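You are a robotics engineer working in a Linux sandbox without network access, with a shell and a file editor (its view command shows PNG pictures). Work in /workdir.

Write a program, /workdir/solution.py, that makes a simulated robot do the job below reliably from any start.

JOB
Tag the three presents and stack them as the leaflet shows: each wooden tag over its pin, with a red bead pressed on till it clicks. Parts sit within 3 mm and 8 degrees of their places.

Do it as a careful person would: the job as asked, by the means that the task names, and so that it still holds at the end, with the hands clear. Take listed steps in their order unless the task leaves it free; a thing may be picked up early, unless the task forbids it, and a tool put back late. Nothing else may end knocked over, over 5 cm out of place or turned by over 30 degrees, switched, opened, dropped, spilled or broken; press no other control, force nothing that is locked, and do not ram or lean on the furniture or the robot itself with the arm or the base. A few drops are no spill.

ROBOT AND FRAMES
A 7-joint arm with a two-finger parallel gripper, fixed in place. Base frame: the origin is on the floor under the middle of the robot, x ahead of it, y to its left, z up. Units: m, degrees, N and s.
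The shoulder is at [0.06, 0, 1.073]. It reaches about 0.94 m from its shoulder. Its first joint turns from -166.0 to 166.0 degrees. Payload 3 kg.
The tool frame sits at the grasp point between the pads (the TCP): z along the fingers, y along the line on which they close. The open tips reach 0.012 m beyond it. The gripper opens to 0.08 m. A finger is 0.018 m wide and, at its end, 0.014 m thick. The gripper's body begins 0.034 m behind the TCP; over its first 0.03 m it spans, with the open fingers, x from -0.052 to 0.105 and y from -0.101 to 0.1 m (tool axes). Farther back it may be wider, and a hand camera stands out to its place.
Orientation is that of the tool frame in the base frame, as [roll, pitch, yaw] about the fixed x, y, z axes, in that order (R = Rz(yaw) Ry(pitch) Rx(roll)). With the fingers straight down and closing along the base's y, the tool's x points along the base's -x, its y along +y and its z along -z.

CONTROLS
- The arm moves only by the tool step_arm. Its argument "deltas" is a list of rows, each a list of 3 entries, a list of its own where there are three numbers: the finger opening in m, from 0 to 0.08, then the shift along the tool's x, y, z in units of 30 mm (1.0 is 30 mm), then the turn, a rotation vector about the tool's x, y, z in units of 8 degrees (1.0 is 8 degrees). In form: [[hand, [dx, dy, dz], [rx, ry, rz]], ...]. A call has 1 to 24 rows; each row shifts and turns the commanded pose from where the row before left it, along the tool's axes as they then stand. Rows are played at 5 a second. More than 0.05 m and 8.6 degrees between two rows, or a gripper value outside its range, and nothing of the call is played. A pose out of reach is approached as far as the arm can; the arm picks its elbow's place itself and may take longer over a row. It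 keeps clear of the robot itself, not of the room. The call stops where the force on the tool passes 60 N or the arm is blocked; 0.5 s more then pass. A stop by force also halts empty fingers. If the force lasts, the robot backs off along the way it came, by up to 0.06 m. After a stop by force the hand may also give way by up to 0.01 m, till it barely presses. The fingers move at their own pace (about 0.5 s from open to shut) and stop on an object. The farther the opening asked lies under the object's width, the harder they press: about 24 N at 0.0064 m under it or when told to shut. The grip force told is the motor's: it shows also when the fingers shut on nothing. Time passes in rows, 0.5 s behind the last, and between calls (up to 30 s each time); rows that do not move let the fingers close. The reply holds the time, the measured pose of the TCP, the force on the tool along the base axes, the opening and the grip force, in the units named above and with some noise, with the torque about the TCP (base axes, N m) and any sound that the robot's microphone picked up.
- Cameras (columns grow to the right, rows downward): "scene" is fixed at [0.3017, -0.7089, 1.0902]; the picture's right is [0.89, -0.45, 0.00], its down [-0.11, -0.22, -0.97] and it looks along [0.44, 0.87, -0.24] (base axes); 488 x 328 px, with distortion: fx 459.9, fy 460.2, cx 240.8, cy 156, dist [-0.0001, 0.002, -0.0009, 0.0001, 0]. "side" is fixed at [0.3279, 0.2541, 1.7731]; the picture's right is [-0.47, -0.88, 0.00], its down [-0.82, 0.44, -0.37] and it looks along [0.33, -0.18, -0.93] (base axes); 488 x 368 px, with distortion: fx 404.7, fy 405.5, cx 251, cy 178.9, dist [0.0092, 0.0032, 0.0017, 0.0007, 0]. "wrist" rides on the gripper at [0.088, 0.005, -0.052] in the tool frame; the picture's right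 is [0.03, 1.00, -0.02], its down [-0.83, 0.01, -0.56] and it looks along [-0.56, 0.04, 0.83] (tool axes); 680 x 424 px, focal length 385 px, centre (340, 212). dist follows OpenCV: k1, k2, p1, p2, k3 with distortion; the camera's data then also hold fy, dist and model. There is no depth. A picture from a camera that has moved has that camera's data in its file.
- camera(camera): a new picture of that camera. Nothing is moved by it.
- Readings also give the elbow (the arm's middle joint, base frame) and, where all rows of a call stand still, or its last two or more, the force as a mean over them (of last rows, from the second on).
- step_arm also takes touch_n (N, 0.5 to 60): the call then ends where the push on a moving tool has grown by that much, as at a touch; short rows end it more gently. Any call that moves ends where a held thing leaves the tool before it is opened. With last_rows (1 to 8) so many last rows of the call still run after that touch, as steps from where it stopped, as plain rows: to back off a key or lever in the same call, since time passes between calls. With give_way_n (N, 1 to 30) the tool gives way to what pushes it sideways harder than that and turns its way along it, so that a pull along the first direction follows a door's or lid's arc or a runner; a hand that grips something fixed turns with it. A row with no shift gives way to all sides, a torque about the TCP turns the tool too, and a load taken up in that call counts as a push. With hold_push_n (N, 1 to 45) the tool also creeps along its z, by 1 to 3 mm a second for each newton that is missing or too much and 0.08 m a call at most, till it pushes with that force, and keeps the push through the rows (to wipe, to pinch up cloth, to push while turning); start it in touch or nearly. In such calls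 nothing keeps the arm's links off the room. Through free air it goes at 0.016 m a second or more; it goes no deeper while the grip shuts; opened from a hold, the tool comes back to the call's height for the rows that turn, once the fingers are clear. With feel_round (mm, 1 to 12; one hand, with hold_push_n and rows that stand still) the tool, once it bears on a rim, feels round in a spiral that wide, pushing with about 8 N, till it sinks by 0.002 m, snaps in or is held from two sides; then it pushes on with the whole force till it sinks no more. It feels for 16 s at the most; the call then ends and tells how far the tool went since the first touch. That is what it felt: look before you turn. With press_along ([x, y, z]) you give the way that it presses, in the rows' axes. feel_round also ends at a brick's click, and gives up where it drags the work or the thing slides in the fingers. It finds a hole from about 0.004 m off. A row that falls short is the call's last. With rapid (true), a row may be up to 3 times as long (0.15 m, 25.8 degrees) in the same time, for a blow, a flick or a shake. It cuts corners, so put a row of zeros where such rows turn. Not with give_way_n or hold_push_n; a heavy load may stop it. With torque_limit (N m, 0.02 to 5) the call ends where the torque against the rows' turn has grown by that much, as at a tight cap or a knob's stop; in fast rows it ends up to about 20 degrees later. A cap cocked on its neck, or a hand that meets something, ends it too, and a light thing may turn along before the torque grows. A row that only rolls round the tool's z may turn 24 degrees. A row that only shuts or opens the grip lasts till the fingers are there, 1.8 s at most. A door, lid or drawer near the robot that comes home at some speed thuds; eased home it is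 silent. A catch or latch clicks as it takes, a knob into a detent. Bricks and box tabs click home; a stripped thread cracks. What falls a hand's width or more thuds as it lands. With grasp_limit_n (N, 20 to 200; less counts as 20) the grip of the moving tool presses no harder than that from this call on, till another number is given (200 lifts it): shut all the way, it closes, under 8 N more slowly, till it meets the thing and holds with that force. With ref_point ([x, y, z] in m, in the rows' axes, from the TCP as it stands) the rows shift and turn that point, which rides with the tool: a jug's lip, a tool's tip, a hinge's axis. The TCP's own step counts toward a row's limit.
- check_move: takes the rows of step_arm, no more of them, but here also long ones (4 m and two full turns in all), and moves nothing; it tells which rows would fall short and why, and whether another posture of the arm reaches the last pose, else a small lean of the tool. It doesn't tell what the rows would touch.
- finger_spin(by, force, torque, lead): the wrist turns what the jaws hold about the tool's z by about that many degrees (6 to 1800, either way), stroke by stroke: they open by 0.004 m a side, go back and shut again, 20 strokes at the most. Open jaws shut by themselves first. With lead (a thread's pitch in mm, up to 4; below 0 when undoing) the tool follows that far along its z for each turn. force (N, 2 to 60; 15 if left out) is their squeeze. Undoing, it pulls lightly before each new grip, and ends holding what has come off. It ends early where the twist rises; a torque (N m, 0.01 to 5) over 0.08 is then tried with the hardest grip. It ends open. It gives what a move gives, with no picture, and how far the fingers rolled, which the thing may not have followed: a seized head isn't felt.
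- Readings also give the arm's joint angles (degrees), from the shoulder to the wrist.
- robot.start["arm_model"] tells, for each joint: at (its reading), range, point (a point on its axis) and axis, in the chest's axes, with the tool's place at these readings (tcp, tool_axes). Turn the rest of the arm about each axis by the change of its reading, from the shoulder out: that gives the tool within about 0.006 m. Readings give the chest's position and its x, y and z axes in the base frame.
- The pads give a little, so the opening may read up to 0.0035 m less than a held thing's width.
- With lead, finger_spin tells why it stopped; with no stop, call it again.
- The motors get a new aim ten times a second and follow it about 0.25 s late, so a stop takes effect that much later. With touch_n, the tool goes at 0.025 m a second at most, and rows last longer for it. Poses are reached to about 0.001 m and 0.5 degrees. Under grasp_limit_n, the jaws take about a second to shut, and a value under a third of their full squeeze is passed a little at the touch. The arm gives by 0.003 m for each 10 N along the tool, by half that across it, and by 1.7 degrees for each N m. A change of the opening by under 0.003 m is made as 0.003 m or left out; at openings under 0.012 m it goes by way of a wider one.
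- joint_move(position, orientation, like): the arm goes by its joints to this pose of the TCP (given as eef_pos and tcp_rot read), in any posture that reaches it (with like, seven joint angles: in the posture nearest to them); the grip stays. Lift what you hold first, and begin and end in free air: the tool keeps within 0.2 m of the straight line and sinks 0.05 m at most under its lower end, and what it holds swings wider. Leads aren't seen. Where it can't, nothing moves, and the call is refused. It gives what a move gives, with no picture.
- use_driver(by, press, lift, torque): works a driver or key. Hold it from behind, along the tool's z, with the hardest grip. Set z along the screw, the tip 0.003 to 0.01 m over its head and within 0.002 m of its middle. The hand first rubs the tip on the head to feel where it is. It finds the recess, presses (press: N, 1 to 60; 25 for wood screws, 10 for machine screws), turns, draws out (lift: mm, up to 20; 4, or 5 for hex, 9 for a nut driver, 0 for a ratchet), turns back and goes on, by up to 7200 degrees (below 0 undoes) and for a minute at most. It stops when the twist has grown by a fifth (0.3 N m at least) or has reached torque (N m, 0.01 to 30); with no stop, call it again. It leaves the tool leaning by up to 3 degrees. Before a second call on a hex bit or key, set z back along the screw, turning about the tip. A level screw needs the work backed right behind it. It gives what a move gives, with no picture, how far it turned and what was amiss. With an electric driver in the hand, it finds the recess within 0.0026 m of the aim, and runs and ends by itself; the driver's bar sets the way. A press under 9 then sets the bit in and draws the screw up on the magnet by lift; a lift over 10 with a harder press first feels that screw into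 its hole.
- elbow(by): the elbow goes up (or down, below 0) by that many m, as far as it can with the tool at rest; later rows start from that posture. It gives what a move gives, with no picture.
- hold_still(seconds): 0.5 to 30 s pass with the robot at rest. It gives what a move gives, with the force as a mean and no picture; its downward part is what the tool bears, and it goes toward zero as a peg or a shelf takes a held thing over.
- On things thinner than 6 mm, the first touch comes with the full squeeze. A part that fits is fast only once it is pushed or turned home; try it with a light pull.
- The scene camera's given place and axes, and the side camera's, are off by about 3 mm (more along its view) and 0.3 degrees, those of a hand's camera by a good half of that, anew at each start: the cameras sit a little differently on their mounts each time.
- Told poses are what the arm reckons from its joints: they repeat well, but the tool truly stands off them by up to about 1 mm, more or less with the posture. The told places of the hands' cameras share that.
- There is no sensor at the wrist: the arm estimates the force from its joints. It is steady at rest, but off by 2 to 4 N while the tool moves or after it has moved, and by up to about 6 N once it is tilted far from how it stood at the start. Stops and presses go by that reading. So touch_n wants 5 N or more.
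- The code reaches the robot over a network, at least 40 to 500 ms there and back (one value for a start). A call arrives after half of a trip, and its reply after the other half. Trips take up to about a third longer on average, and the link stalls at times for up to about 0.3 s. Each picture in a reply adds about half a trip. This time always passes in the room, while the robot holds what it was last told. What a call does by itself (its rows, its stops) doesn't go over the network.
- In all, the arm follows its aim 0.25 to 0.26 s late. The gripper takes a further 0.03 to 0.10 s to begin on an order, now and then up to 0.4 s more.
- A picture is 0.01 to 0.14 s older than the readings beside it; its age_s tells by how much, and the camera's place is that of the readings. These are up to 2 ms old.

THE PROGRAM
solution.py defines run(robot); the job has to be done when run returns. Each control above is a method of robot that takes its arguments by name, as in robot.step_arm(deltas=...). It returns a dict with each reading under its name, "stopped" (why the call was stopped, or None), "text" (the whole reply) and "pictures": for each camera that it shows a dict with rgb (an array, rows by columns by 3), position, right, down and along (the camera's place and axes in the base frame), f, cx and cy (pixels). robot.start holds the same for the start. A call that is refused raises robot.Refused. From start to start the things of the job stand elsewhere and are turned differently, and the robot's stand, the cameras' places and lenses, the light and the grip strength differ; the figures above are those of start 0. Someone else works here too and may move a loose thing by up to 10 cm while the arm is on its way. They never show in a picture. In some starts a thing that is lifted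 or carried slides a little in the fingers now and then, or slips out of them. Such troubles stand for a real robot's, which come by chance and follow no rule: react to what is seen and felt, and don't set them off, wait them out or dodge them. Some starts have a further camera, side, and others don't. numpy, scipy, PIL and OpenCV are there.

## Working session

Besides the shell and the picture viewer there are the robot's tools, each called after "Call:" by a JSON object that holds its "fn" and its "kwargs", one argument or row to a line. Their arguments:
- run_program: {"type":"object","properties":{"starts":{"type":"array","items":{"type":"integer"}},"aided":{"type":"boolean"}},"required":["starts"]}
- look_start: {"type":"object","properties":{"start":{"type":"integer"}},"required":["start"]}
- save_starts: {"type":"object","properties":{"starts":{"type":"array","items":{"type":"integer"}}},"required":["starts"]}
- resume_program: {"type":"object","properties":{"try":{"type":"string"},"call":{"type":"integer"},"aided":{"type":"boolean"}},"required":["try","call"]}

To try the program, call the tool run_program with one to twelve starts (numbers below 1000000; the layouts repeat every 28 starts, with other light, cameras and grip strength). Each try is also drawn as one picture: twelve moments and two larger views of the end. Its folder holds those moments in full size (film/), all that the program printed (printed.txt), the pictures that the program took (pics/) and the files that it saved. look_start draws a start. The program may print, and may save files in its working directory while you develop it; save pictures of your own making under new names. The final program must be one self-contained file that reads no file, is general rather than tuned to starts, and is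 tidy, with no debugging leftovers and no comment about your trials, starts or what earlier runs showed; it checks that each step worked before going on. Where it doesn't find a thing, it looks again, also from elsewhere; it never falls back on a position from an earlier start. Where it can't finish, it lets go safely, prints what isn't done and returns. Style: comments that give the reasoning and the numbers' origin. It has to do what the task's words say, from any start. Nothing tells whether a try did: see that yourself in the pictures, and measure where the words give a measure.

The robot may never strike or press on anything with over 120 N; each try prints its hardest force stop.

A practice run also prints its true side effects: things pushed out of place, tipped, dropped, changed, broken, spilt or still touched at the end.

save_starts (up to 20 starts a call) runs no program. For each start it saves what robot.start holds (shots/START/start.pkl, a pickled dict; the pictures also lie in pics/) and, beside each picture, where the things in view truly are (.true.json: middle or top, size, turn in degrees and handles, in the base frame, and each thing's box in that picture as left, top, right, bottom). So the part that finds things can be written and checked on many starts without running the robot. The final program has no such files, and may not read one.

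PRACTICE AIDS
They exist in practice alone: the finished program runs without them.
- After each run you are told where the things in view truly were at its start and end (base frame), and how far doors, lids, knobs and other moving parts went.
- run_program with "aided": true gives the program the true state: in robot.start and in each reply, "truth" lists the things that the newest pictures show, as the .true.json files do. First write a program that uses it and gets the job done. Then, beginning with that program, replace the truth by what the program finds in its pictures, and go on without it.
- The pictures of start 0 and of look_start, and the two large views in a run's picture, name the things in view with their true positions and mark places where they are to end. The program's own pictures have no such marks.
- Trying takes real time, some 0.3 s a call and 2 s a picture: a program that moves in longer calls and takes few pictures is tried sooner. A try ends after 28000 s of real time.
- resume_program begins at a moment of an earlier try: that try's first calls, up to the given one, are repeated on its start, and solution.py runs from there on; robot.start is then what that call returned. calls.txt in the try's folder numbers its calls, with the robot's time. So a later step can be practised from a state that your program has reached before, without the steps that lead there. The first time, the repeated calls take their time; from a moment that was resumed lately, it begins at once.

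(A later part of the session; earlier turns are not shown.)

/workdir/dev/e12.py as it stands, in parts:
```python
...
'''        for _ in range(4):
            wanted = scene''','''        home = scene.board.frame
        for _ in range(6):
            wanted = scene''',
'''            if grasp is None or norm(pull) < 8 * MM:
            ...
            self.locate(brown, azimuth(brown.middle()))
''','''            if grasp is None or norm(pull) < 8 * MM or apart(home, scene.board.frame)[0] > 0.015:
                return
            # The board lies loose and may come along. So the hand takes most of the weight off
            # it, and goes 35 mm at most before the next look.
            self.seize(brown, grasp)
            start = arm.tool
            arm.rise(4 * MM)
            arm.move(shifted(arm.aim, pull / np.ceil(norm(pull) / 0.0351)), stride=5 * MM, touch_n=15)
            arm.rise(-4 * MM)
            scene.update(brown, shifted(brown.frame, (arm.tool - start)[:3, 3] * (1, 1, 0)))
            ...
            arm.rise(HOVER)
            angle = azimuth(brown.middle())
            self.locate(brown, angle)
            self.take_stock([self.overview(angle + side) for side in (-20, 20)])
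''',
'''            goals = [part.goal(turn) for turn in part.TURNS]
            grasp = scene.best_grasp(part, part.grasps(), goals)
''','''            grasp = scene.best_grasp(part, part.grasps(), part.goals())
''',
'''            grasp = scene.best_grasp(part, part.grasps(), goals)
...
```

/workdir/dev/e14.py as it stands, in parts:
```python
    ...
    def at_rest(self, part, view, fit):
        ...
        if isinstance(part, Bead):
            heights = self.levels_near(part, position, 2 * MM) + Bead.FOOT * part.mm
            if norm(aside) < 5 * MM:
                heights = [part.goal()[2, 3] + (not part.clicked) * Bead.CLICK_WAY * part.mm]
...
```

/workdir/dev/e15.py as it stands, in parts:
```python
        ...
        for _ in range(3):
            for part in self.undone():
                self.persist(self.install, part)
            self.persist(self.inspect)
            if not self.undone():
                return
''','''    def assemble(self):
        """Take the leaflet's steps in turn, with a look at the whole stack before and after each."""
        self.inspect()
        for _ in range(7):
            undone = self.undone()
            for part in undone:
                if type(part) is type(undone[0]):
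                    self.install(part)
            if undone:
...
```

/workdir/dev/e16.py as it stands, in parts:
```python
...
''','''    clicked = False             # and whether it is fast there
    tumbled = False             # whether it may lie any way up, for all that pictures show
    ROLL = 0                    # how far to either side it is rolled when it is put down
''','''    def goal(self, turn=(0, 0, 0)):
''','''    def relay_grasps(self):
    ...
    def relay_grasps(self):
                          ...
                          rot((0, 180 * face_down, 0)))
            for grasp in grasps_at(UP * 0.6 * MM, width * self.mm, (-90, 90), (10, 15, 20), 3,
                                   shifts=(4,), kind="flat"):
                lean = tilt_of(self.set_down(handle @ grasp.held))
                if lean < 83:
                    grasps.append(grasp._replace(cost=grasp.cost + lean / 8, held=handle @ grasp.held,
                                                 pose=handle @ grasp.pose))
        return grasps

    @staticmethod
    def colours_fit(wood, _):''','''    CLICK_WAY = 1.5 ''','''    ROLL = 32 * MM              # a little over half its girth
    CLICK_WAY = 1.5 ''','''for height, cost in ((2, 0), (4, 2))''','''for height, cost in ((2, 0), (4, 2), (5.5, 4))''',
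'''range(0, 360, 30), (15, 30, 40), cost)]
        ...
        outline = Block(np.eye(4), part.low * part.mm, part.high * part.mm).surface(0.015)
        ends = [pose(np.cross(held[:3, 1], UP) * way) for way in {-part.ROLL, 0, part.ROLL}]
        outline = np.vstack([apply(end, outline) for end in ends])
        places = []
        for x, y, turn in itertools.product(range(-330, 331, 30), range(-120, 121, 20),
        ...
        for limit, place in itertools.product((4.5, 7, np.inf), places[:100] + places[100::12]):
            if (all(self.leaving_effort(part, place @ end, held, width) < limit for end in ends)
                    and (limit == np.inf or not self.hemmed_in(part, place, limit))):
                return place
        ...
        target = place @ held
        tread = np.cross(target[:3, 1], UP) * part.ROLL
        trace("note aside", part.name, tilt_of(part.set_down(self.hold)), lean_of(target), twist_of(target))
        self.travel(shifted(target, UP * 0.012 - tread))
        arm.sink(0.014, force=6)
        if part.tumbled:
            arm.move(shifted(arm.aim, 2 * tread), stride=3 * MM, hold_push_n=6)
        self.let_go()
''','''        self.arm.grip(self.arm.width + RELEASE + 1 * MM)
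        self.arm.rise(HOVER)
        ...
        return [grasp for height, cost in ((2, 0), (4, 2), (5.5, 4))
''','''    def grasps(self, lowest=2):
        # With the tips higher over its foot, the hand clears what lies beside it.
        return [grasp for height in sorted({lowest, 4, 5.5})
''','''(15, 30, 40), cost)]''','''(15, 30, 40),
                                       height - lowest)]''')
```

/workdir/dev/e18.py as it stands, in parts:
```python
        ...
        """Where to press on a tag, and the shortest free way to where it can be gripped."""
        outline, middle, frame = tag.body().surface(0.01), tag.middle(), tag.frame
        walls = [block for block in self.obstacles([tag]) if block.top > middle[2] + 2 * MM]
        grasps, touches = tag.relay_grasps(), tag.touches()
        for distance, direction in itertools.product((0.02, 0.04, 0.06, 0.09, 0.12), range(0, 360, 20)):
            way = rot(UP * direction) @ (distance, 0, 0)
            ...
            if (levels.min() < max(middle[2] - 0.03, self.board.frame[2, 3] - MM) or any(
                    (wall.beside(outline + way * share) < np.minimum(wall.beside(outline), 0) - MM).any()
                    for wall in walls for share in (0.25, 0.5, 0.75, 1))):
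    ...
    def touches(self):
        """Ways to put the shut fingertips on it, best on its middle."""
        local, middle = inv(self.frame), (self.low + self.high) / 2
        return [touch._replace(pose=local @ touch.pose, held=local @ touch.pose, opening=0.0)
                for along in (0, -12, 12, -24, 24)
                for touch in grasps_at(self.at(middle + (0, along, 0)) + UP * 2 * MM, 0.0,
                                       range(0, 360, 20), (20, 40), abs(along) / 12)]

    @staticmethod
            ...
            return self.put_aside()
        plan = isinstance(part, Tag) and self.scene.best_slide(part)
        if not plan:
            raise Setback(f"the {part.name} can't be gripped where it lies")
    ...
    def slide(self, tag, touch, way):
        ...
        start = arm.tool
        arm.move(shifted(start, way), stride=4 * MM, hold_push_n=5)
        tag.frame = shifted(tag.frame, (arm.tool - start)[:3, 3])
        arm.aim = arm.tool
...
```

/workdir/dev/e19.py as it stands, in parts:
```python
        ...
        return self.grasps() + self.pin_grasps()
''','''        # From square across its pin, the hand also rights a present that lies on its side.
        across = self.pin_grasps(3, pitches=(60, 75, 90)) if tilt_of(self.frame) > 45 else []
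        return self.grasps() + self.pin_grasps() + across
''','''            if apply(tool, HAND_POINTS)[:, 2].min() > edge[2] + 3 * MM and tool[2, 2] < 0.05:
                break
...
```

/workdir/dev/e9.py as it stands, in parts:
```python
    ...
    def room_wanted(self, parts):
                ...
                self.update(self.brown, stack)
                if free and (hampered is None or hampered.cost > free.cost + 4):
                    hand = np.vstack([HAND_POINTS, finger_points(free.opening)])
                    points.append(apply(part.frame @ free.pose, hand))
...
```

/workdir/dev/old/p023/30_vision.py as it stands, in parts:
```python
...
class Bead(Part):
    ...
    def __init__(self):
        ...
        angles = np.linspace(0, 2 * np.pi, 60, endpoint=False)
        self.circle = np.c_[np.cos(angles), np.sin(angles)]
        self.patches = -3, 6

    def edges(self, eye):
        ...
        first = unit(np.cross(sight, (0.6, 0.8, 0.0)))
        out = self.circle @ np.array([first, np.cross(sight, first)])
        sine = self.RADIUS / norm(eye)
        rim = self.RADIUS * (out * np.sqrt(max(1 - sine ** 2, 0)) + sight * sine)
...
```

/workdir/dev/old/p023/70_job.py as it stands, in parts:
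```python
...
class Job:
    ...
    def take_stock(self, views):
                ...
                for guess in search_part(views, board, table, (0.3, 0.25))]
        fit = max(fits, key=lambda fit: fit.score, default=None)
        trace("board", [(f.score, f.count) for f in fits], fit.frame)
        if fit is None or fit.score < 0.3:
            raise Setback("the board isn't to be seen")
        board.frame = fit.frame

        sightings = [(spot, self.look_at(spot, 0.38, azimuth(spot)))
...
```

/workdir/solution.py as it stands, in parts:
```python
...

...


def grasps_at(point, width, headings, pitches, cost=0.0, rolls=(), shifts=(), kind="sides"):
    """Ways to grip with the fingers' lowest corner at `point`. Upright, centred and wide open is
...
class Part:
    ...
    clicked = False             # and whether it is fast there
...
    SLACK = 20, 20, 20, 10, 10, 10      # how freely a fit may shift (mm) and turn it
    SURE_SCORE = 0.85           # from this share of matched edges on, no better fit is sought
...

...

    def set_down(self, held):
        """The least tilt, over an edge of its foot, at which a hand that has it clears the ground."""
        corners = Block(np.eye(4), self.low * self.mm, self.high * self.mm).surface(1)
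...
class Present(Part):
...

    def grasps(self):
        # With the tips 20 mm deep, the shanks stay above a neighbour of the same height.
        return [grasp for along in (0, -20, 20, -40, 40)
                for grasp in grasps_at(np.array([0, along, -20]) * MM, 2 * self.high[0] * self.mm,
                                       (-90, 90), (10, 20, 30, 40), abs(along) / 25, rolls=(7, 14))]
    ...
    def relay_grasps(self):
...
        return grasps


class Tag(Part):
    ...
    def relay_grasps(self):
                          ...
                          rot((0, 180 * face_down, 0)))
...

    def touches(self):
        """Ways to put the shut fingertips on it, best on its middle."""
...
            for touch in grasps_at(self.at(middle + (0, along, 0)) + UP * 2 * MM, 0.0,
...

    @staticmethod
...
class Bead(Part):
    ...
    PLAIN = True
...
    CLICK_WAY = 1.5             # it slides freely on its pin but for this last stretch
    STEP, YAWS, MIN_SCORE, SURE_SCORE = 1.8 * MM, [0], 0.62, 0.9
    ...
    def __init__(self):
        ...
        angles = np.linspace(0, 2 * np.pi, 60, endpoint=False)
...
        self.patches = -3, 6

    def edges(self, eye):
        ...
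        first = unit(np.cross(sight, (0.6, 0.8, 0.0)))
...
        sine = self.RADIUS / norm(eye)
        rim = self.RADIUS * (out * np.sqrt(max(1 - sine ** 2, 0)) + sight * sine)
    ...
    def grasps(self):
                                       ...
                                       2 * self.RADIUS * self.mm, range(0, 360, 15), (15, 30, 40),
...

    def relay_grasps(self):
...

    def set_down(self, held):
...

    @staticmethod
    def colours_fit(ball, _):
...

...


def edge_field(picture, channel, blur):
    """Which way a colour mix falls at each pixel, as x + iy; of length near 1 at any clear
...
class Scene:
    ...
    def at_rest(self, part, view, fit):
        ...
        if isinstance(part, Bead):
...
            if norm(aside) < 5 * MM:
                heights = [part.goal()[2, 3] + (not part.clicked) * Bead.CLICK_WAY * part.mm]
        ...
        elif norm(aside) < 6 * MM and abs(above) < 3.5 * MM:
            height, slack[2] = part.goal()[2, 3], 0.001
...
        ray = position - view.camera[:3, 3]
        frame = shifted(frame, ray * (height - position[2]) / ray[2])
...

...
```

```bash
cd /workdir/dev && cat ed.py && cp -r p old/p023 && cat > e20.py <<'EOF'
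from ed import sub
# ---- parts
sub('30', '''    tumbled = False             # whether it may lie any way up, for all that pictures show
    ROLL = 0                    # how far to either side it is rolled when it is put down
''', '''    tumbled = False             # whether it may lie any way up, for all that its outline shows
''',
'''    ROLL = 32 * MM              # a little over half its girth
''', '',
'''        # From square across its pin, the hand also rights a present that lies on its side.
        across = self.pin_grasps(3, pitches=(60, 75, 90)) if tilt_of(self.frame) > 45 else []
        return self.grasps() + self.pin_grasps() + across
''', '''        grasps = self.grasps() + self.pin_grasps()
        if tilt_of(self.frame) > 45:
            # From square across its pin, the hand rights a present that lies on its side.
            # Taken by top and bottom, it at least comes to lie where the pin is free.
            grasps += self.pin_grasps(3, pitches=(60, 75, 90))
            for side, along in itertools.product((-1, 1), (0, -30, 30)):
                middle = np.array([side * self.high[0], along, -self.HEIGHT / 2]) * self.mm
                grasps += moved(pose(middle, rot((0, side * 90, 0))),
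                                grasps_at(-UP * 15 * MM, self.HEIGHT * self.mm, (-90, 90), (20, 40), 20))
        return grasps
''',
'''            for grasp in grasps_at(UP * 0.6 * MM, width * self.mm, (-90, 90), (10, 15, 20), 3,
                                   shifts=(4,), kind="flat"):
                lean = tilt_of(self.set_down(handle @ grasp.held))
                if lean < 83:
                    grasps.append(grasp._replace(cost=grasp.cost + lean / 8, held=handle @ grasp.held,
                                                 pose=handle @ grasp.pose))
        return grasps
''', '''            grasps += moved(handle, grasps_at(UP * 0.6 * MM, width * self.mm, (-90, 90), (10, 15, 20),
                                              3, shifts=(4,), kind="flat"))
        return self.righting(grasps, 83)
''',
'''        local, middle = inv(self.frame), (self.low + self.high) / 2
        return [touch._replace(pose=local @ touch.pose, held=local @ touch.pose, opening=0.0)
                for along in (0, -12, 12, -24, 24)
                for touch in grasps_at(self.at(middle + (0, along, 0)) + UP * 2 * MM, 0.0,
                                       range(0, 360, 20), (20, 40), abs(along) / 12)]
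''', '''        middle = (self.low + self.high) / 2
        return moved(inv(self.frame), [
            touch._replace(opening=0.0) for along in (0, -12, 12, -24, 24)
            for touch in grasps_at(self.at(middle + (0, along, 0)) + UP * 2 * MM, 0.0,
                                   range(0, 360, 20), (20, 40), abs(along) / 12)])
''',
'''    def set_down(self, held):
        """The least tilt''', '''    def righting(self, grasps, most=180):
        """The grasps that can leave it tilted by `most` or less, with that tilt in their cost."""
        tilts = [tilt_of(self.set_down(grasp.held)) for grasp in grasps]
        return [grasp._replace(cost=grasp.cost + tilt / 8)
                for grasp, tilt in zip(grasps, tilts) if tilt <= most]

    def set_down(self, held):
        """The least tilt''',
'''        self.circle = np.c_[np.cos(angles), np.sin(angles)]
''', '''        self.circle = np.c_[np.cos(angles), np.sin(angles), 0 * angles]
''',
'''        out = self.circle @ np.array([first, np.cross(sight, first)])
''', '''        out = self.circle @ np.array([first, np.cross(sight, first), sight])
''',
'''                                       height - lowest)]

''', '''                                       height - 2)]

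    def relay_grasps(self):
        # A tipped bead is taken with the hand leaning one way and left with it leaning the other.
        tool = hand_pose(self.frame[:3, 3], np.degrees(np.arctan2(*self.frame[1::-1, 2])))
        grasps, width = [], 2 * self.RADIUS * self.mm
        for turn, pitch in itertools.product(range(0, 360, 20), (*self.PITCHES, 10)):
            held = (inv(self.frame) @ tool @ pose(rotation=rot(UP * turn) @ rot((0, pitch, 0)))
                    @ pose(UP * (2.5 * MM - TIP)))
            grasps += [Grasp(abs(pitch) / 20 + cost, held, held, width, width + spare * MM, "sides")
                       for cost, spare in ((0, 20), (1, 9))]
        return self.righting(grasps)

    def set_down(self, held):
        lean = lean_of(held)
        most = abs(self.PITCHES[int(lean @ held[:3, 1] > 0)])
        tilt = max(0, norm(lean) - most)
        return pose(UP * (self.RADIUS - self.FOOT) * self.mm * (tilt > 0), rot(-unit(lean) * tilt))

''',
'''    def grasps(self, lowest=2):
        # With the tips higher over its foot, the hand clears what lies beside it.
        return [grasp for height in sorted({lowest, 4, 5.5})
''', '''    def grasps(self):
        # With the tips higher over its foot, the hand clears what lies beside it.
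        return [grasp for height in (2, 4, 5.5)
''',
'''    CLICK_WAY = 1.5 ''', '''    PITCHES = -25, 40           # a hand that leans farther at it meets the ground
    CLICK_WAY = 1.5 ''')
sub('15', '''def grasps_at(''', '''def moved(frame, grasps):
    return [grasp._replace(pose=frame @ grasp.pose, held=frame @ grasp.held) for grasp in grasps]


def grasps_at(''')
sub('40', '''def edge_field(''', '''def find_bore(view, bead, blocks):
    """How a bead is turned if its bore shows: a spot half as bright as the flat round it, or less."""
    tips = [-axis * tilt for axis in bead.circle for tilt in range(54, 181, 6)]
    axes = Rotation.from_rotvec(tips, degrees=True).as_matrix()
    spot, flat = (bead.frame[:3, 3] + (radius * bead.circle[::5] - UP * bead.FOOT) * bead.mm @ axes
                  for radius in (1.0, 3.6))
    shown = view.shows(flat, blocks).all(1) & (axes[:, 2] @ unit((bead.frame - view.camera)[:3, 3]) > 0.4)
    spot, flat = (view.colours(view.project(points))[..., 0] + 5 for points in (spot, flat))
    share = np.where(shown, spot.mean(1) / np.percentile(flat, 20, axis=1), 1)
    trace("bore", share.min(), norm(tips[share.argmin()]))
    return axes[share.argmin()].T if share.min() < 0.55 else None


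def edge_field(''')
# ---- scene
sub('60', '''        ends = [pose(np.cross(held[:3, 1], UP) * way) for way in {-part.ROLL, 0, part.ROLL}]
        outline = np.vstack([apply(end, outline) for end in ends])
''', '',
'''            if (all(self.leaving_effort(part, place @ end, held, width) < limit for end in ends)
''', '''            if (self.leaving_effort(part, place, held, width) < limit
''',
'''            heights = self.levels_near(part, position, 2 * MM) + Bead.FOOT * part.mm
''', '''            foot = Bead.FOOT if tilt_of(frame) < 45 else Bead.RADIUS
            heights = self.levels_near(part, position, 2 * MM) + foot * part.mm
''',
'''            height, slack[2] = part.goal()[2, 3], 0.001
''', '''            height, slack[2] = part.goal()[2, 3], 0.001
        elif part is self.brown:
            height, slack[2] = self.board.at(UP * Present.HEIGHT)[2], 0.001
''',
'''        outline, middle, frame = tag.body().surface(0.01), tag.middle(), tag.frame
''', '''        outline, middle, frame = tag.at(tag.points[::4]), tag.middle(), tag.frame
''',
'''0.09, 0.12), range(0, 360, 20)):''', '''0.09, 0.12), range(0, 360, 15)):''',
'''np.minimum(wall.beside(outline), 0) - MM).any()''', '''np.minimum(wall.beside(outline), 0) - 2 * MM).any()''',
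'''                if free and (hampered is None or hampered.cost > free.cost + 4):
''', '''                on_board = part.middle()[2] < self.board.frame[2, 3] + 4 * MM
                if (free and (hampered is None or hampered.cost > free.cost + 4)
                        and not (isinstance(part, Tag) and on_board and self.best_slide(part))):
''')
# ---- job
sub('70', '''        self.fallen = None      # a part that has slipped out and is yet to be found
''', '''        self.fallen = None      # a part that has slipped out and is yet to be found
        self.upset = False      # whether a setback may have moved things unseen
        self.home = None        # where the board lay at first
''',
'''        self.touch_off()
        self.take_stock(views)

    def take_stock(self, views):
        """Find the board in some overviews, and then all that lies about on it."""
        scene, brown, board = self.scene, self.scene.brown, self.scene.board
        table = level_pose(brown.at(UP * (brown.low + board.low)), azimuth(brown.middle()) - 90)
        fits = [fit_part(views, board, guess, (20, 20, 0.001, 0.001, 0.001, 5),
                         (20, 12, 8, 5, 3, 2), brown.blocks())
                for guess in search_part(views, board, table, (0.3, 0.25))]
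''', '''        self.touch_off()
        board.frame = level_pose(brown.at(UP * brown.low), angle - 90)      # a first guess
        self.take_stock(views)
        for part in scene.parts:
            if part.frame is None:
                self.find(part)
        # The board's outline doesn't tell its ends apart; the tags are at the end with the fittings.
        if sum(apply(inv(board.frame), tag.middle())[0] for tag in scene.tags) < 0:
            board.frame = board.frame @ level_pose((0, 0, 0), 180)
        self.home = board.frame

    def take_stock(self, views=None):
        """Find the board, which lies loose on the table, and then all that lies about on it."""
        scene, brown, board = self.scene, self.scene.brown, self.scene.board
        views = views or [self.overview(azimuth(board.middle()) + side) for side in (-20, 20)]
        table = shifted(board.frame, UP * board.low * board.mm)
        fits = [fit_part(views, board, guess, (20, 20, 0.001, 0.001, 0.001, 5),
                         (20, 12, 8, 5, 3, 2), scene.blocks())
                for guess in (board.frame, *search_part(views, board, table, (0.3, 0.25)))]
''',
'''        fit = max(fits, key=lambda fit: fit.score, default=None)
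        trace("board", [(f.score, f.count) for f in fits], fit.frame)
        if fit is None or fit.score < 0.3:
            raise Setback("the board isn't to be seen")
        board.frame = fit.frame
''', '''        fit = max(fits, key=lambda fit: fit.score)
        trace("board", [(round(f.score, 2), f.count) for f in fits], fit.frame)
        if fit.score < 0.3:
            raise Setback("the board isn't to be seen")
        loose = [part for part in scene.parts[1:] if not part.placed]
        for part in loose:
            if part.frame is not None:
                scene.update(part, fit.frame @ inv(board.frame) @ part.frame)
        board.frame = fit.frame
''',
'''        for part in self.undone():
            fits = [scene.search(part, view, spot, 0.27, [board.frame[2, 3]])
                    for spot, view in sightings]
            if any(fits) and not part.placed:
                part.frame = max(filter(None, fits),
                                 key=lambda fit: (scene.credit(fit.frame), fit.evidence)).frame
        for part in scene.parts:
            if part.frame is None:
                self.find(part)
        # The board's outline doesn't tell its ends apart; the tags are at the end with the fittings.
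        if sum(apply(inv(board.frame), tag.middle())[0] for tag in scene.tags) < 0:
            board.frame = board.frame @ level_pose((0, 0, 0), 180)
''', '''        for part in [part for part in loose if part.frame is None
                     or not any(scene.measure(part, view) for _, view in sightings)]:
            fits = [scene.search(part, view, spot, 0.27, [board.frame[2, 3]])
                    for spot, view in sightings]
            if any(fits):
                scene.update(part, max(filter(None, fits),
                                       key=lambda fit: (scene.credit(fit.frame), fit.evidence)).frame)
''',
'''        self.scene = Scene()
        self.arm.optics.correction = np.eye(4)
        views = [self.first_sight()]
        top = self.scene.brown.frame[:3, 3]
''', '''        self.scene = scene = Scene()
        brown, board = scene.brown, scene.board
        self.arm.optics.correction = np.eye(4)
        views = [self.first_sight()]
        top = brown.frame[:3, 3]
''',
'''        tread = np.cross(target[:3, 1], UP) * part.ROLL
''', '',
'''        self.travel(shifted(target, UP * 0.012 - tread))
        arm.sink(0.014, force=6)
        if part.tumbled:
            arm.move(shifted(arm.aim, 2 * tread), stride=3 * MM, hold_push_n=6)
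            arm.aim = arm.tool
''', '''        self.travel(shifted(target, UP * 0.012))
        arm.sink(0.014, force=6)
''',
'''        home = scene.board.frame
        for _ in range(6):
''', '''        for _ in range(6):
''',
'''            if grasp is None or norm(pull) < 8 * MM or apart(home, scene.board.frame)[0] > 0.015:
                return
            # The board lies loose and may come along. So the hand takes most of the weight off
            # it, and goes 35 mm at most before the next look.
''', '''            if grasp is None or min(norm(pull), self.leeway()) < 8 * MM:
                return
            # The hand takes most of the weight, lest the board come along.
''',
'''        """Draw the brown present by its pin to where''', '''        """Draw the brown present by its pin to where''',
'''    def make_workable(self, kind):
''', '''    def leeway(self):
        """How far something may be drawn: the board may come along, but has to stay within 5 cm."""
        return 0.04 - apart(self.home, self.scene.board.frame)[0]

    def make_workable(self, kind):
''',
'''            arm.move(shifted(arm.aim, pull / np.ceil(norm(pull) / 0.0351)), stride=5 * MM, touch_n=15)
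''', '''            arm.move(shifted(arm.aim, pull / np.ceil(norm(pull) / self.leeway())), stride=5 * MM,
                     touch_n=15)
''',
'''            angle = azimuth(brown.middle())
            self.locate(brown, angle)
            self.take_stock([self.overview(angle + side) for side in (-20, 20)])

    def relay(self, part, grasps):
        """Get a part out into the open."""
        grasp = self.scene.best_grasp(part, grasps)
''', '''            self.locate(brown, azimuth(brown.middle()))
            self.take_stock()

    def relay(self, part):
        """Get a part out into the open, and as far upright as the hand can."""
        grasp = self.scene.best_grasp(part, part.relay_grasps())
''',
'''        plan = isinstance(part, Tag) and self.scene.best_slide(part)
''', '''        plan = isinstance(part, Tag) and self.leeway() > 8 * MM and self.scene.best_slide(part)
''',
'''        arm.move(shifted(start, way), stride=4 * MM, hold_push_n=5)
''', '''        arm.move(shifted(start, way * min(1, self.leeway() / norm(way))), stride=4 * MM, hold_push_n=3)
''',
'''        arm.aim = arm.tool
        arm.rise(HOVER)

    def stand_up(self, bead):
        """Set a bead on its foot. Between the pads it turns like a wheel, and rolled over the board
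        it stops on its flat if that lies near the tread. So it is rolled in several directions."""
        for angle in (0, 90, 45, 135):
            self.locate(bead, azimuth(bead.middle()) + twist_of(self.arm.tool))
            tread = rot(UP * angle)[0]
            self.relay(bead, [grasp._replace(cost=grasp.cost + 6 * abs(grasp.pose[:3, 1] @ tread))
                              for grasp in bead.grasps(4)])
        bead.tumbled = False
''', '''        arm.aim = arm.tool
        arm.rise(HOVER)
        self.take_stock()

    def examine(self, bead):
        """Look for a bead's bore from low down, all round; if it doesn't show, the bead stands."""
        scene, centre = self.scene, bead.frame[:3, 3]
        for twist in TWIST_MIDDLE + np.array([-30, -90, -150, 30, 90, 150]):
            tool = hand_pose(centre + UP * 15 * MM, azimuth(centre) + twist) @ pose((25 * MM, 0, 0))
            tool = shifted(tool, UP * max(0, 5 * MM - scene.room_under(tool, [WIDE], bead)))
            if spare_reach(tool) > 0:
                self.travel(tool, WIDE)
                view = self.arm.look()
                turn = find_bore(view, bead, scene.blocks([bead])) if scene.measure(bead, view) else None
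                if turn is not None:
                    bead.frame = pose(bead.frame[:3, 3], turn)
                    return scene.measure(bead, view)        # tipped, it lies a little higher
        bead.frame, bead.tumbled = pose(centre), False
''',
'''        for _ in range(4):
            grasp = scene.best_grasp(part, part.grasps(), part.goals())
''', '''        for _ in range(6):
            grasp = scene.best_grasp(part, part.grasps(), part.goals())
''',
'''                return
            grasp = scene.best_grasp(part, part.grasps(), part.goals())
''', '''                return
            if part.tumbled:
                self.examine(part)
            grasp = scene.best_grasp(part, part.grasps(), part.goals())
''',
'''            if part.tumbled:
                self.stand_up(part)
            elif grasp is None:
                self.relay(part, part.relay_grasps())
''', '''            if grasp is None or part.tumbled:
                self.relay(part)
''',
'''            self.fallen = None
        unseen =''', '''            self.fallen = None
        if self.upset:
            self.take_stock()
            self.upset = False
        unseen =''',
'''        """After a setback: get clear, with an empty hand."""
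''', '''        """After a setback: get clear, with an empty hand."""
        self.upset = True
''')
EOF
python3 e20.py && ./mk.sh && wc -l ../solution.py; cat t1.py | head -40
```

```text
def sub(f,*pairs):
    import glob
    p=glob.glob('/workdir/dev/p/%s*.py'%f)[0] if f[0].isdigit() else f
    g=open(p).read()
    for a,b in zip(pairs[::2],pairs[1::2]):
        assert g.count(a)==1,(g.count(a),a)
        g=g.replace(a,b)
    open(p,'w').write(g)
1967 ../solution.py
from vis import *
o,V=load('021_start210');v=V[25];S=scene_at(v)
t=S.tags[2];print([p.placed for p in S.parts])
t.frame=level_pose(S.board.at((-280,-20,3.1)),30)@pose(rotation=rot((0,180,0)))
t0=time.time();G=t.relay_grasps();g=S.best_grasp(t,G);print(len(G),g.cost,lean_of(t.frame@g.pose),tilt_of(t.set_down(g.held)),time.time()-t0)
h=t.set_down(g.held)@g.held;p=S.free_place(t,h,g.width);print(show(inv(S.board.frame)@p),lean_of(p@h),twist_of(p@h),S.trespass(p@h),time.time()-t0)
for t in (S.beads[0],S.presents[2]):
  if t is S.presents[2]: t.placed=False;t.frame=level_pose(S.board.at((-250,-20,27)),30)@pose(rotation=rot((0,90,0)))
  t0=time.time();print(S.best_grasp(t,t.grasps(),t.goals()) is None,time.time()-t0);G=t.relay_grasps();g=S.best_grasp(t,G);print(len(G),g.cost,lean_of(t.frame@g.pose),tilt_of(t.set_down(g.held)),time.time()-t0)
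  h=t.set_down(g.held)@g.held;p=S.free_place(t,h,g.width);print(show(inv(S.board.frame)@p),lean_of(p@h),twist_of(p@h),S.trespass(p@h),time.time()-t0)
```

```bash
cd /workdir/dev && cat > t5.py <<'EOF'
from vis import *
D=pickle.load(open('bores.pkl','rb'))
out={}
L=[]
def trace(*a): L.append(a)
for n,k,tilt,F,rec in D:
    v=View(rec['pic'],pose(rec['p'],rec['R']),rec['w'],Optics());v.rec=rec;S=scene_at(v)
    b=S.beads[0];b.frame=F
    R=find_bore(v,b,[])
    out.setdefault(round(tilt),[]).append(f'{L[-1][1]:.2f}/{L[-1][2]:.0f}')
for t in sorted(out): print(t,' '.join(sorted(out[t])[:10]))
o,V=load('021_start210');v=V[25];S=scene_at(v)
def plan(t):
  t0=time.time();G=t.relay_grasps();g=S.best_grasp(t,G)
  if g is None: return print('no grasp',time.time()-t0)
  print(len(G),round(g.cost,1),g.kind,lean_of(t.frame@g.pose),'left',round(tilt_of(t.set_down(g.held))),round(time.time()-t0,1),end=' | ')
  h=t.set_down(g.held)@g.held;p=S.free_place(t,h,g.width)
  print(None if p is None else (show(inv(S.board.frame)@p),lean_of(p@h),round(twist_of(p@h)),round(S.room_under(p@h,[.025],t)*1e3,1)),round(time.time()-t0,1))
t=S.beads[0]
for tilt in (0,66,78,108,144,180):
  t.frame=level_pose(S.board.at((-250,-20,9 if tilt else 7.2)),30)@pose(rotation=rot((0,tilt,0)));plan(t)
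t.frame=level_pose(S.board.at((321,-65,7.2)),30)
t=S.presents[2];t.placed=False
for tilt in (90,115):
  t.frame=level_pose(S.board.at((-250,-20,27)),30)@pose(rotation=rot((0,tilt,0)));plan(t)
EOF
python3 t5.py; grep -n "relay\|SETBACK" ../runs/023_start219/log.txt | head; grep -n "starry present is" ../runs/023_start219/log.txt | tail -2;  grep -c " pic " ../runs/023_start219/log.txt
```

```text
bore 1.0 54.0
79:SETBACK the green present slipped out of the fingers
157:SETBACK the starry present slipped out of the fingers
179:relay starry present None tilt 115.595
180:SETBACK the starry present can't be gripped where it lies
191:relay starry present None tilt 115.949
192:SETBACK the starry present can't be gripped where it lies
203:relay starry present None tilt 115.94
189:starry present is 0.971 178.0 [478.9 438.7 820.6] yaw -114.2 tilt 115.9
201:starry present is 0.985 176.0 [478.7 438.7 820.6] yaw -114.3 tilt 115.9
32Traceback (most recent call last):
  File "/workdir/dev/t5.py", line 10, in <module>
    out.setdefault(round(tilt),[]).append(f'{L[-1][1]:.2f}/{L[-1][2]:.0f}')
                                             ~^^^^
IndexError: list index out of range
```

```bash
cd /workdir/dev && sed -i 's/^def trace(\*a): L.append(a)/import vis;vis.trace=lambda *a: L.append(a)/' t5.py && cat >> t5.py <<'EOF'
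o,V=load('023_start219');S=scene_at(V[-1]);plan(S.presents[2])
EOF
python3 t5.py
```

```text
0 0.85/162 0.87/162 0.88/174 0.92/174 0.93/150 0.93/162 0.93/174 0.93/174 0.94/150 0.95/144
68 0.95/138 1.00/54 1.00/54 1.00/54 1.00/54 1.00/54 1.00/54 1.00/54 1.00/54 1.00/54
77 1.00/54 1.00/54 1.00/54 1.00/54
106 0.37/114 0.84/114
123 0.24/126 0.53/126 0.75/126 1.00/54 1.00/54
146 0.14/144 0.17/150 0.24/144 0.69/144 0.94/150
180 0.16/174 0.17/180 0.19/180 0.19/180 0.20/180 0.24/180 0.25/180 0.26/180 0.26/180 0.31/180
108 0.5 sides [-6.43 -7.66  0.  ] left 0 0.1 | ('[-235.9  -19.7    7.1] yaw 62.2 tilt 0.0', array([-6.43, -7.66,  0.  ]), 53, np.float64(3.1)) 1.7
108 1.8 sides [-4.34 24.62  0.  ] left 3 0.0 | None 2.7
108 3.2 sides [-4.34 24.62  0.  ] left 15 0.0 | None 2.6
108 6.9 sides [-4.34 24.62  0.  ] left 44 0.0 | None 2.4
108 11.4 sides [-4.34 24.62  0.  ] left 80 0.0 | None 2.5
108 15.6 sides [19.15 16.07 -0.  ] left 115 0.1 | ('[-235.9  -19.7    7.1] yaw 32.2 tilt 0.0', array([39.39, -6.95,  0.  ]), 173, np.float64(1.1)) 1.7
1428 14.4 pin [ 5.1  20.46 -0.  ] left 25 0.2 | ('[-235.9  -19.7   44.2] yaw 62.2 tilt 0.0', array([ 35.36, -35.36,   0.  ]), 138, np.float64(51.9)) 1.0
1428 20.0 sides [-12.5   21.65   0.  ] left 45 0.1 | ('[-235.9  -19.7   44.2] yaw 62.2 tilt 0.0', array([ 22.5 , -38.97,   0.  ]), 35, np.float64(2.7)) 0.9
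1428 22.8 sides [ 12.33 -30.99   0.  ] left 40 0.8 | ('[-261.9  -77.6   43.7] yaw -74.6 tilt 0.0', array([-49.86,   3.7 ,   0.  ]), 111, np.float64(10.1)) 1.7
```

```bash
cd /workdir/dev && cat > e21.py <<'EOF'
from ed import sub
sub('30', '''        lean = lean_of(held)
        most = abs(self.PITCHES[int(lean @ held[:3, 1] > 0)])
        tilt = max(0, norm(lean) - most)
        return pose(UP * (self.RADIUS - self.FOOT) * self.mm * (tilt > 0), rot(-unit(lean) * tilt))
''', '''        turns = [FINGERS_DOWN @ rot((0, pitch, 0)) @ held[:3, :3].T for pitch in self.PITCHES]
        return pose(UP * (self.RADIUS - self.FOOT) * self.mm, min(turns, key=tilt_of))
''',
'''    PITCHES = -25, 40           # a hand that leans farther at it meets the ground
''', '''    PITCHES = -25, -15, 0, 15, 30, 40   # a hand that leans farther at it meets the ground
''',
'''(*self.PITCHES, 10)''', '''self.PITCHES''')
sub('70', '''        if lies_low(self.arm.tool):     # what tips over then follows the palm down
''', '''        if tilt_of(part.frame) > 15:    # it needs room to tip over
''',
'''        self.check(None)
        self.held = None
        self.arm.grip(self.arm.width + RELEASE + 1 * MM)
''', '''        self.check(None)
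        part, self.held = self.held, None
        self.arm.grip(self.arm.width + RELEASE + 1 * MM)
''')
EOF
python3 e21.py; python3 t5.py | tail -9; ./mkd.sh "WHICH=range(3,9);SHARE=(0,.9);SEED=1;KEEP=True"
```

```text
216 0.0 sides [ 0. -0.  0.] left 0 0.1 | ('[-235.9  -19.7    7.1] yaw 62.2 tilt 0.0', array([ 0., -0.,  0.]), -57, np.float64(6.3)) 1.7
216 2.3 sides [-7.5  12.99  0.  ] left 11 0.0 | ('[-235.9  -19.7    7.1] yaw 37.2 tilt 0.0', array([-3.49, 39.85,  0.  ]), -82, np.float64(1.1)) 1.7
216 3.8 sides [-7.5  12.99  0.  ] left 23 0.0 | ('[-235.9  -19.7    7.1] yaw 37.2 tilt 0.0', array([-3.49, 39.85,  0.  ]), -82, np.float64(1.1)) 1.7
216 7.3 sides [-4.34 24.62  0.  ] left 47 0.0 | ('[-235.9  -19.7    7.1] yaw 37.2 tilt 0.0', array([-3.49, 39.85,  0.  ]), -82, np.float64(1.1)) 1.7
216 11.5 sides [-4.34 24.62  0.  ] left 81 0.0 | ('[-235.9  -19.7    7.1] yaw 37.2 tilt 0.0', array([-3.49, 39.85,  0.  ]), -82, np.float64(1.1)) 1.7
216 15.6 sides [19.15 16.07 -0.  ] left 115 0.1 | ('[-235.9  -19.7    7.1] yaw 32.2 tilt 0.0', array([-0., 40.,  0.]), -87, np.float64(1.1)) 1.8
1428 14.4 pin [ 5.1  20.46 -0.  ] left 25 0.2 | ('[-235.9  -19.7   44.2] yaw 62.2 tilt 0.0', array([ 35.36, -35.36,   0.  ]), 138, np.float64(51.9)) 1.0
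1428 20.0 sides [-12.5   21.65   0.  ] left 45 0.1 | ('[-235.9  -19.7   44.2] yaw 62.2 tilt 0.0', array([ 22.5 , -38.97,   0.  ]), 35, np.float64(2.7)) 0.9
1428 22.8 sides [ 12.33 -30.99   0.  ] left 40 0.7 | ('[-261.9  -77.6   43.7] yaw -74.6 tilt 0.0', array([-49.86,   3.7 ,   0.  ]), 111, np.float64(10.1)) 1.6
```

Call:
{"fn": "run_program", "kwargs": {
  "starts": [212],
  "aided": true
}}

```text
start 212: the program ran to its end; ended at 1233 s after 533 calls; force stops 0; side effects: none; picture: runs/024_start212/film.png
truly, at the start (base frame, m): big brown present middle [0.539, 0.458, 0.773], turned 31.0 degrees; slim green present middle [0.347, 0.68, 0.773], turned -61.0 degrees; starry present middle [0.32, 0.764, 0.773], turned -68.0 degrees; reindeer tag middle [0.76, 0.263, 0.754], turned 132.0 degrees; nutcracker tag middle [0.71, 0.33, 0.754], turned -61.0 degrees; candy cane tag middle [0.663, 0.388, 0.754], turned 111.0 degrees; red bead middle [0.633, 0.159, 0.753], turned 43.0 degrees; red bead middle [0.661, 0.197, 0.753], turned -46.0 degrees; red bead middle [0.715, 0.207, 0.753], turned -151.0 degrees
truly, at the end (base frame, m): big brown present middle [0.495, 0.517, 0.773], turned 14.0 degrees; slim green present middle [0.498, 0.518, 0.817], turned 14.0 degrees; starry present middle [0.581, 0.539, 0.817], turned 15.0 degrees; reindeer tag middle [0.626, 0.347, 0.746], turned 96.0 degrees; nutcracker tag middle [0.711, 0.331, 0.754], turned -61.0 degrees; candy cane tag middle [0.664, 0.388, 0.754], turned 111.0 degrees; red bead middle [0.634, 0.16, 0.753], turned 43.0 degrees; red bead middle [0.662, 0.198, 0.753], turned -46.0 degrees; red bead middle [0.716, 0.208, 0.753], turned -151.0 degrees; tagging board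 middle [0.517, 0.489, 0.744], turned -54.0 degrees
```

```bash
cd /workdir/dev && cat > ev.sh <<'EOF'
#!/bin/sh
grep -n -E "^(note|SETBACK|relay|pull|board|grasp|VERIFY|bore|Giving|Done|Trace)" ../runs/$1/log.txt | sed -e 's/np.float64//g' -e 's/np.int64//g' -e 's/^\([0-9]*:board\) \[.*\] \[/\1 [/' | cut -c1-${2:-110}
EOF
chmod +x ev.sh; ./ev.sh 024_start212; grep "TRUTH reindeer" ../runs/024_start212/log.txt | uniq | tail -12
```

```text
30:board [512.9 489.  744.8] yaw -53.9 tilt 0.0
63:grasp green present 0.3s y0 sh0 L[0 0] tw-38
98:VERIFY green present True [0.94 0.   0.17]
102:grasp starry present 2.5s y0 sh0 L[10  0] tw-49
141:VERIFY starry present True [0.51 0.   0.41]
155:grasp reindeer tag 1.9s y-41 sh0 L[0 0] tw21
168:note DROP reindeer tag 6 16
172:SETBACK the reindeer tag slipped out of the fingers
188:board [513.4 488.5 744.8] yaw -53.9 tilt 0.0
225:pull [-55.    95.26   0.  ] 0.03 2646
255:board [513.3 488.5 744.8] yaw -53.9 tilt 0.0
287:pull [-45.    77.94   0.  ] 0.03 2646
312:board [513.2 488.7 744.8] yaw -53.9 tilt 0.0
344:pull [-27.5   47.63   0.  ] 0.013 2646
369:board [513.  488.6 744.8] yaw -53.9 tilt 0.0
404:grasp reindeer tag None
405:relay reindeer tag None tilt 0.0
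406:note slide [-19.32   5.18   0.  ] [-0. -0.  0.]
418:board [513.2 488.9 744.8] yaw -53.9 tilt 0.0
458:grasp reindeer tag None
459:relay reindeer tag None tilt 0.0
460:note slide [-40.   0.   0.] [-0. -0.  0.]
473:board [513.  488.7 744.8] yaw -53.9 tilt 0.0
511:grasp reindeer tag None
512:relay reindeer tag None tilt 0.0
513:note slide [20.  0.  0.] [ 0. -0.  0.]
528:board [513.3 488.7 744.8] yaw -53.9 tilt 0.0
565:grasp reindeer tag None
566:relay reindeer tag None tilt 0.0
567:note slide [19.32 -5.18  0.  ] [ 0.  0. -0.]
581:board [513.3 488.8 744.8] yaw -53.9 tilt 0.0
622:grasp reindeer tag None
623:relay reindeer tag None tilt 0.0
624:note slide [-20.   0.   0.] [ 0.  0. -0.]
637:board [513.2 488.8 744.8] yaw -53.9 tilt 0.0
678:grasp reindeer tag None
679:relay reindeer tag None tilt 0.0
680:note slide [ -5.18 -19.32   0.  ] [ 0.  0. -0.]
693:board [513.6 488.8 744.8] yaw -53.9 tilt 0.0
728:SETBACK the reindeer tag can't be gripped so that it goes in place
737:board [513.5 488.9 744.8] yaw -53.9 tilt 0.0
787:grasp green present 0.0s y0 sh0 L[0 0] tw55
819:VERIFY green present True [0.08 0.   0.14]
829:grasp reindeer tag None
830:relay reindeer tag None tilt 0.0
831:note slide [-14.14 -14.14   0.  ] [ 0. -0.  0.]
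843:board [513.3 488.8 744.8] yaw -53.9 tilt 0.0
883:grasp reindeer tag None
884:relay reindeer tag None tilt 0.0
885:note slide [14.14 14.14  0.  ] [ 0.  0. -0.]
899:board [513.3 489.1 744.8] yaw -53.9 tilt 0.0
937:grasp reindeer tag None
938:relay reindeer tag None tilt 0.0
939:note slide [-14.14 -14.14   0.  ] [ 0.  0. -0.]
952:board [513.6 488.9 744.8] yaw -53.9 tilt 0.0
990:grasp reindeer tag None
991:relay reindeer tag None tilt 0.0
992:note slide [10.   17.32  0.  ] [ 0.  0. -0.]
1005:board [513.9 489.  744.8] yaw -53.9 tilt 0.0
1042:grasp reindeer tag None
1043:relay reindeer tag None tilt 0.0
1044:note slide [-14.14 -14.14   0.  ] [ 0.  0. -0.]
1057:board [513.3 488.9 744.8] yaw -53.9 tilt 0.0
1098:grasp reindeer tag None
1099:relay reindeer tag None tilt 0.0
1100:note slide [14.14 14.14  0.  ] [ 0.  0. -0.]
1116:board [513.6 489.1 744.8] yaw -53.9 tilt 0.0
1154:SETBACK the reindeer tag can't be gripped so that it goes in place
1163:board [513.7 488.9 744.8] yaw -53.9 tilt 0.0
1203:grasp reindeer tag None
1204:relay reindeer tag None tilt 0.0
1205:note slide [17.32 10.    0.  ] [ 0.  0. -0.]
1220:board [513.8 488.9 744.8] yaw -53.8 tilt 0.0
1261:grasp reindeer tag None
1262:relay reindeer tag None tilt 0.0
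1263:note slide [-14.14 -14.14   0.  ] [ 0.  0. -0.]
1276:board [513.8 489.1 744.8] yaw -53.8 tilt 0.0
1313:grasp reindeer tag None
1314:relay reindeer tag None tilt 0.0
1315:note slide [14.14 14.14  0.  ] [ 0.  0. -0.]
1329:board [513.9 489.3 744.8] yaw -53.8 tilt 0.0
1369:grasp reindeer tag None
1370:relay reindeer tag None tilt 0.0
1371:note slide [-14.14 -14.14   0.  ] [ 0.  0. -0.]
1383:board [513.9 489.  744.8] yaw -53.8 tilt 0.0
1420:grasp reindeer tag None
1421:relay reindeer tag None tilt 0.0
1422:note slide [17.32 10.    0.  ] [ 0.  0. -0.]
1436:board [513.8 489.3 744.8] yaw -53.9 tilt 0.0
1476:grasp reindeer tag None
1477:relay reindeer tag None tilt 0.0
1478:note slide [-19.32   5.18   0.  ] [ 0.  0. -0.]
1490:board [513.8 489.  744.8] yaw -53.8 tilt 0.0
1522:note STUCK the reindeer tag can't be gripped so that it goes in place
      TRUTH reindeer tag (0.631, 0.338, 0.746) 95.0 0
      TRUTH reindeer tag (0.626, 0.332, 0.746) 95.0 0
      TRUTH reindeer tag (0.623, 0.33, 0.746) 95.0 0
      TRUTH reindeer tag (0.628, 0.339, 0.746) 94.0 0
      TRUTH reindeer tag (0.621, 0.331, 0.746) 95.0 0
      TRUTH reindeer tag (0.627, 0.337, 0.746) 95.0 0
      TRUTH reindeer tag (0.635, 0.342, 0.746) 96.0 0
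      TRUTH reindeer tag (0.629, 0.335, 0.746) 96.0 0
      TRUTH reindeer tag (0.637, 0.342, 0.746) 95.0 0
      TRUTH reindeer tag (0.631, 0.337, 0.746) 96.0 0
      TRUTH reindeer tag (0.641, 0.343, 0.746) 96.0 0
      TRUTH reindeer tag (0.626, 0.347, 0.746) 96.0 0
```

```bash
cd /workdir/dev && ./lq.sh 024_start212 883 893 130; cat sv.py | head -20; grep " pic " ../runs/024_start212/log.txt | tail -2; python3 - <<'EOF'
from vis import *
o,V=load('024_start212')
a=V[-3].rgb;b=V[-6].rgb
cv2.imwrite('../v/a.png',np.hstack([V[-1].rgb,V[-5].rgb])[...,::-1])
EOF
```

```text
# sv.py run k1 k2 ... (or run:k) : pictures with the state known at the NEXT picture (suffix b: state before; r: raw; f: fittings only)
from vis import *
import sys
ims=[];ks=sys.argv[2:];z=2 if len(ks)==1 else 1;R={}
for a in ks:
    run=sys.argv[1]
    if ':' in a: s,a=a.split(':');run=run.split('_')[0]+'_start'+s
    if run not in R: R[run]=load(run)
    o,V=R[run]
    k=int(a.rstrip('brf'));v=V[k];S=scene_at(V[min(k+(a[-1]!='b'),len(V)-1)]);im=None
    for p in S.parts:
        if p.frame is not None and a[-1] not in 'rf': im=overlay(v,p,p.frame,S.blocks([p]),z,im)
    if im is None: im=cv2.resize(np.uint8(255*(v.rgb/255)**.7),None,fx=z,fy=z)
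    if a[-1]=='f':
        for b in S.board.fittings():
            c=v.project(apply(b.frame,np.array([(-1,-1,1),(1,-1,1),(1,1,1),(-1,1,1)])*b.half))
            cv2.polylines(im,[np.int32(((c+.5)*z-.5)*16)],True,(0,255,255),1,cv2.LINE_AA,4)
    ims.append(im)
sheet(ims,min(2,len(ims)),'../v/a.png',ks)
   #529 pic 154
   #531 pic 155
```

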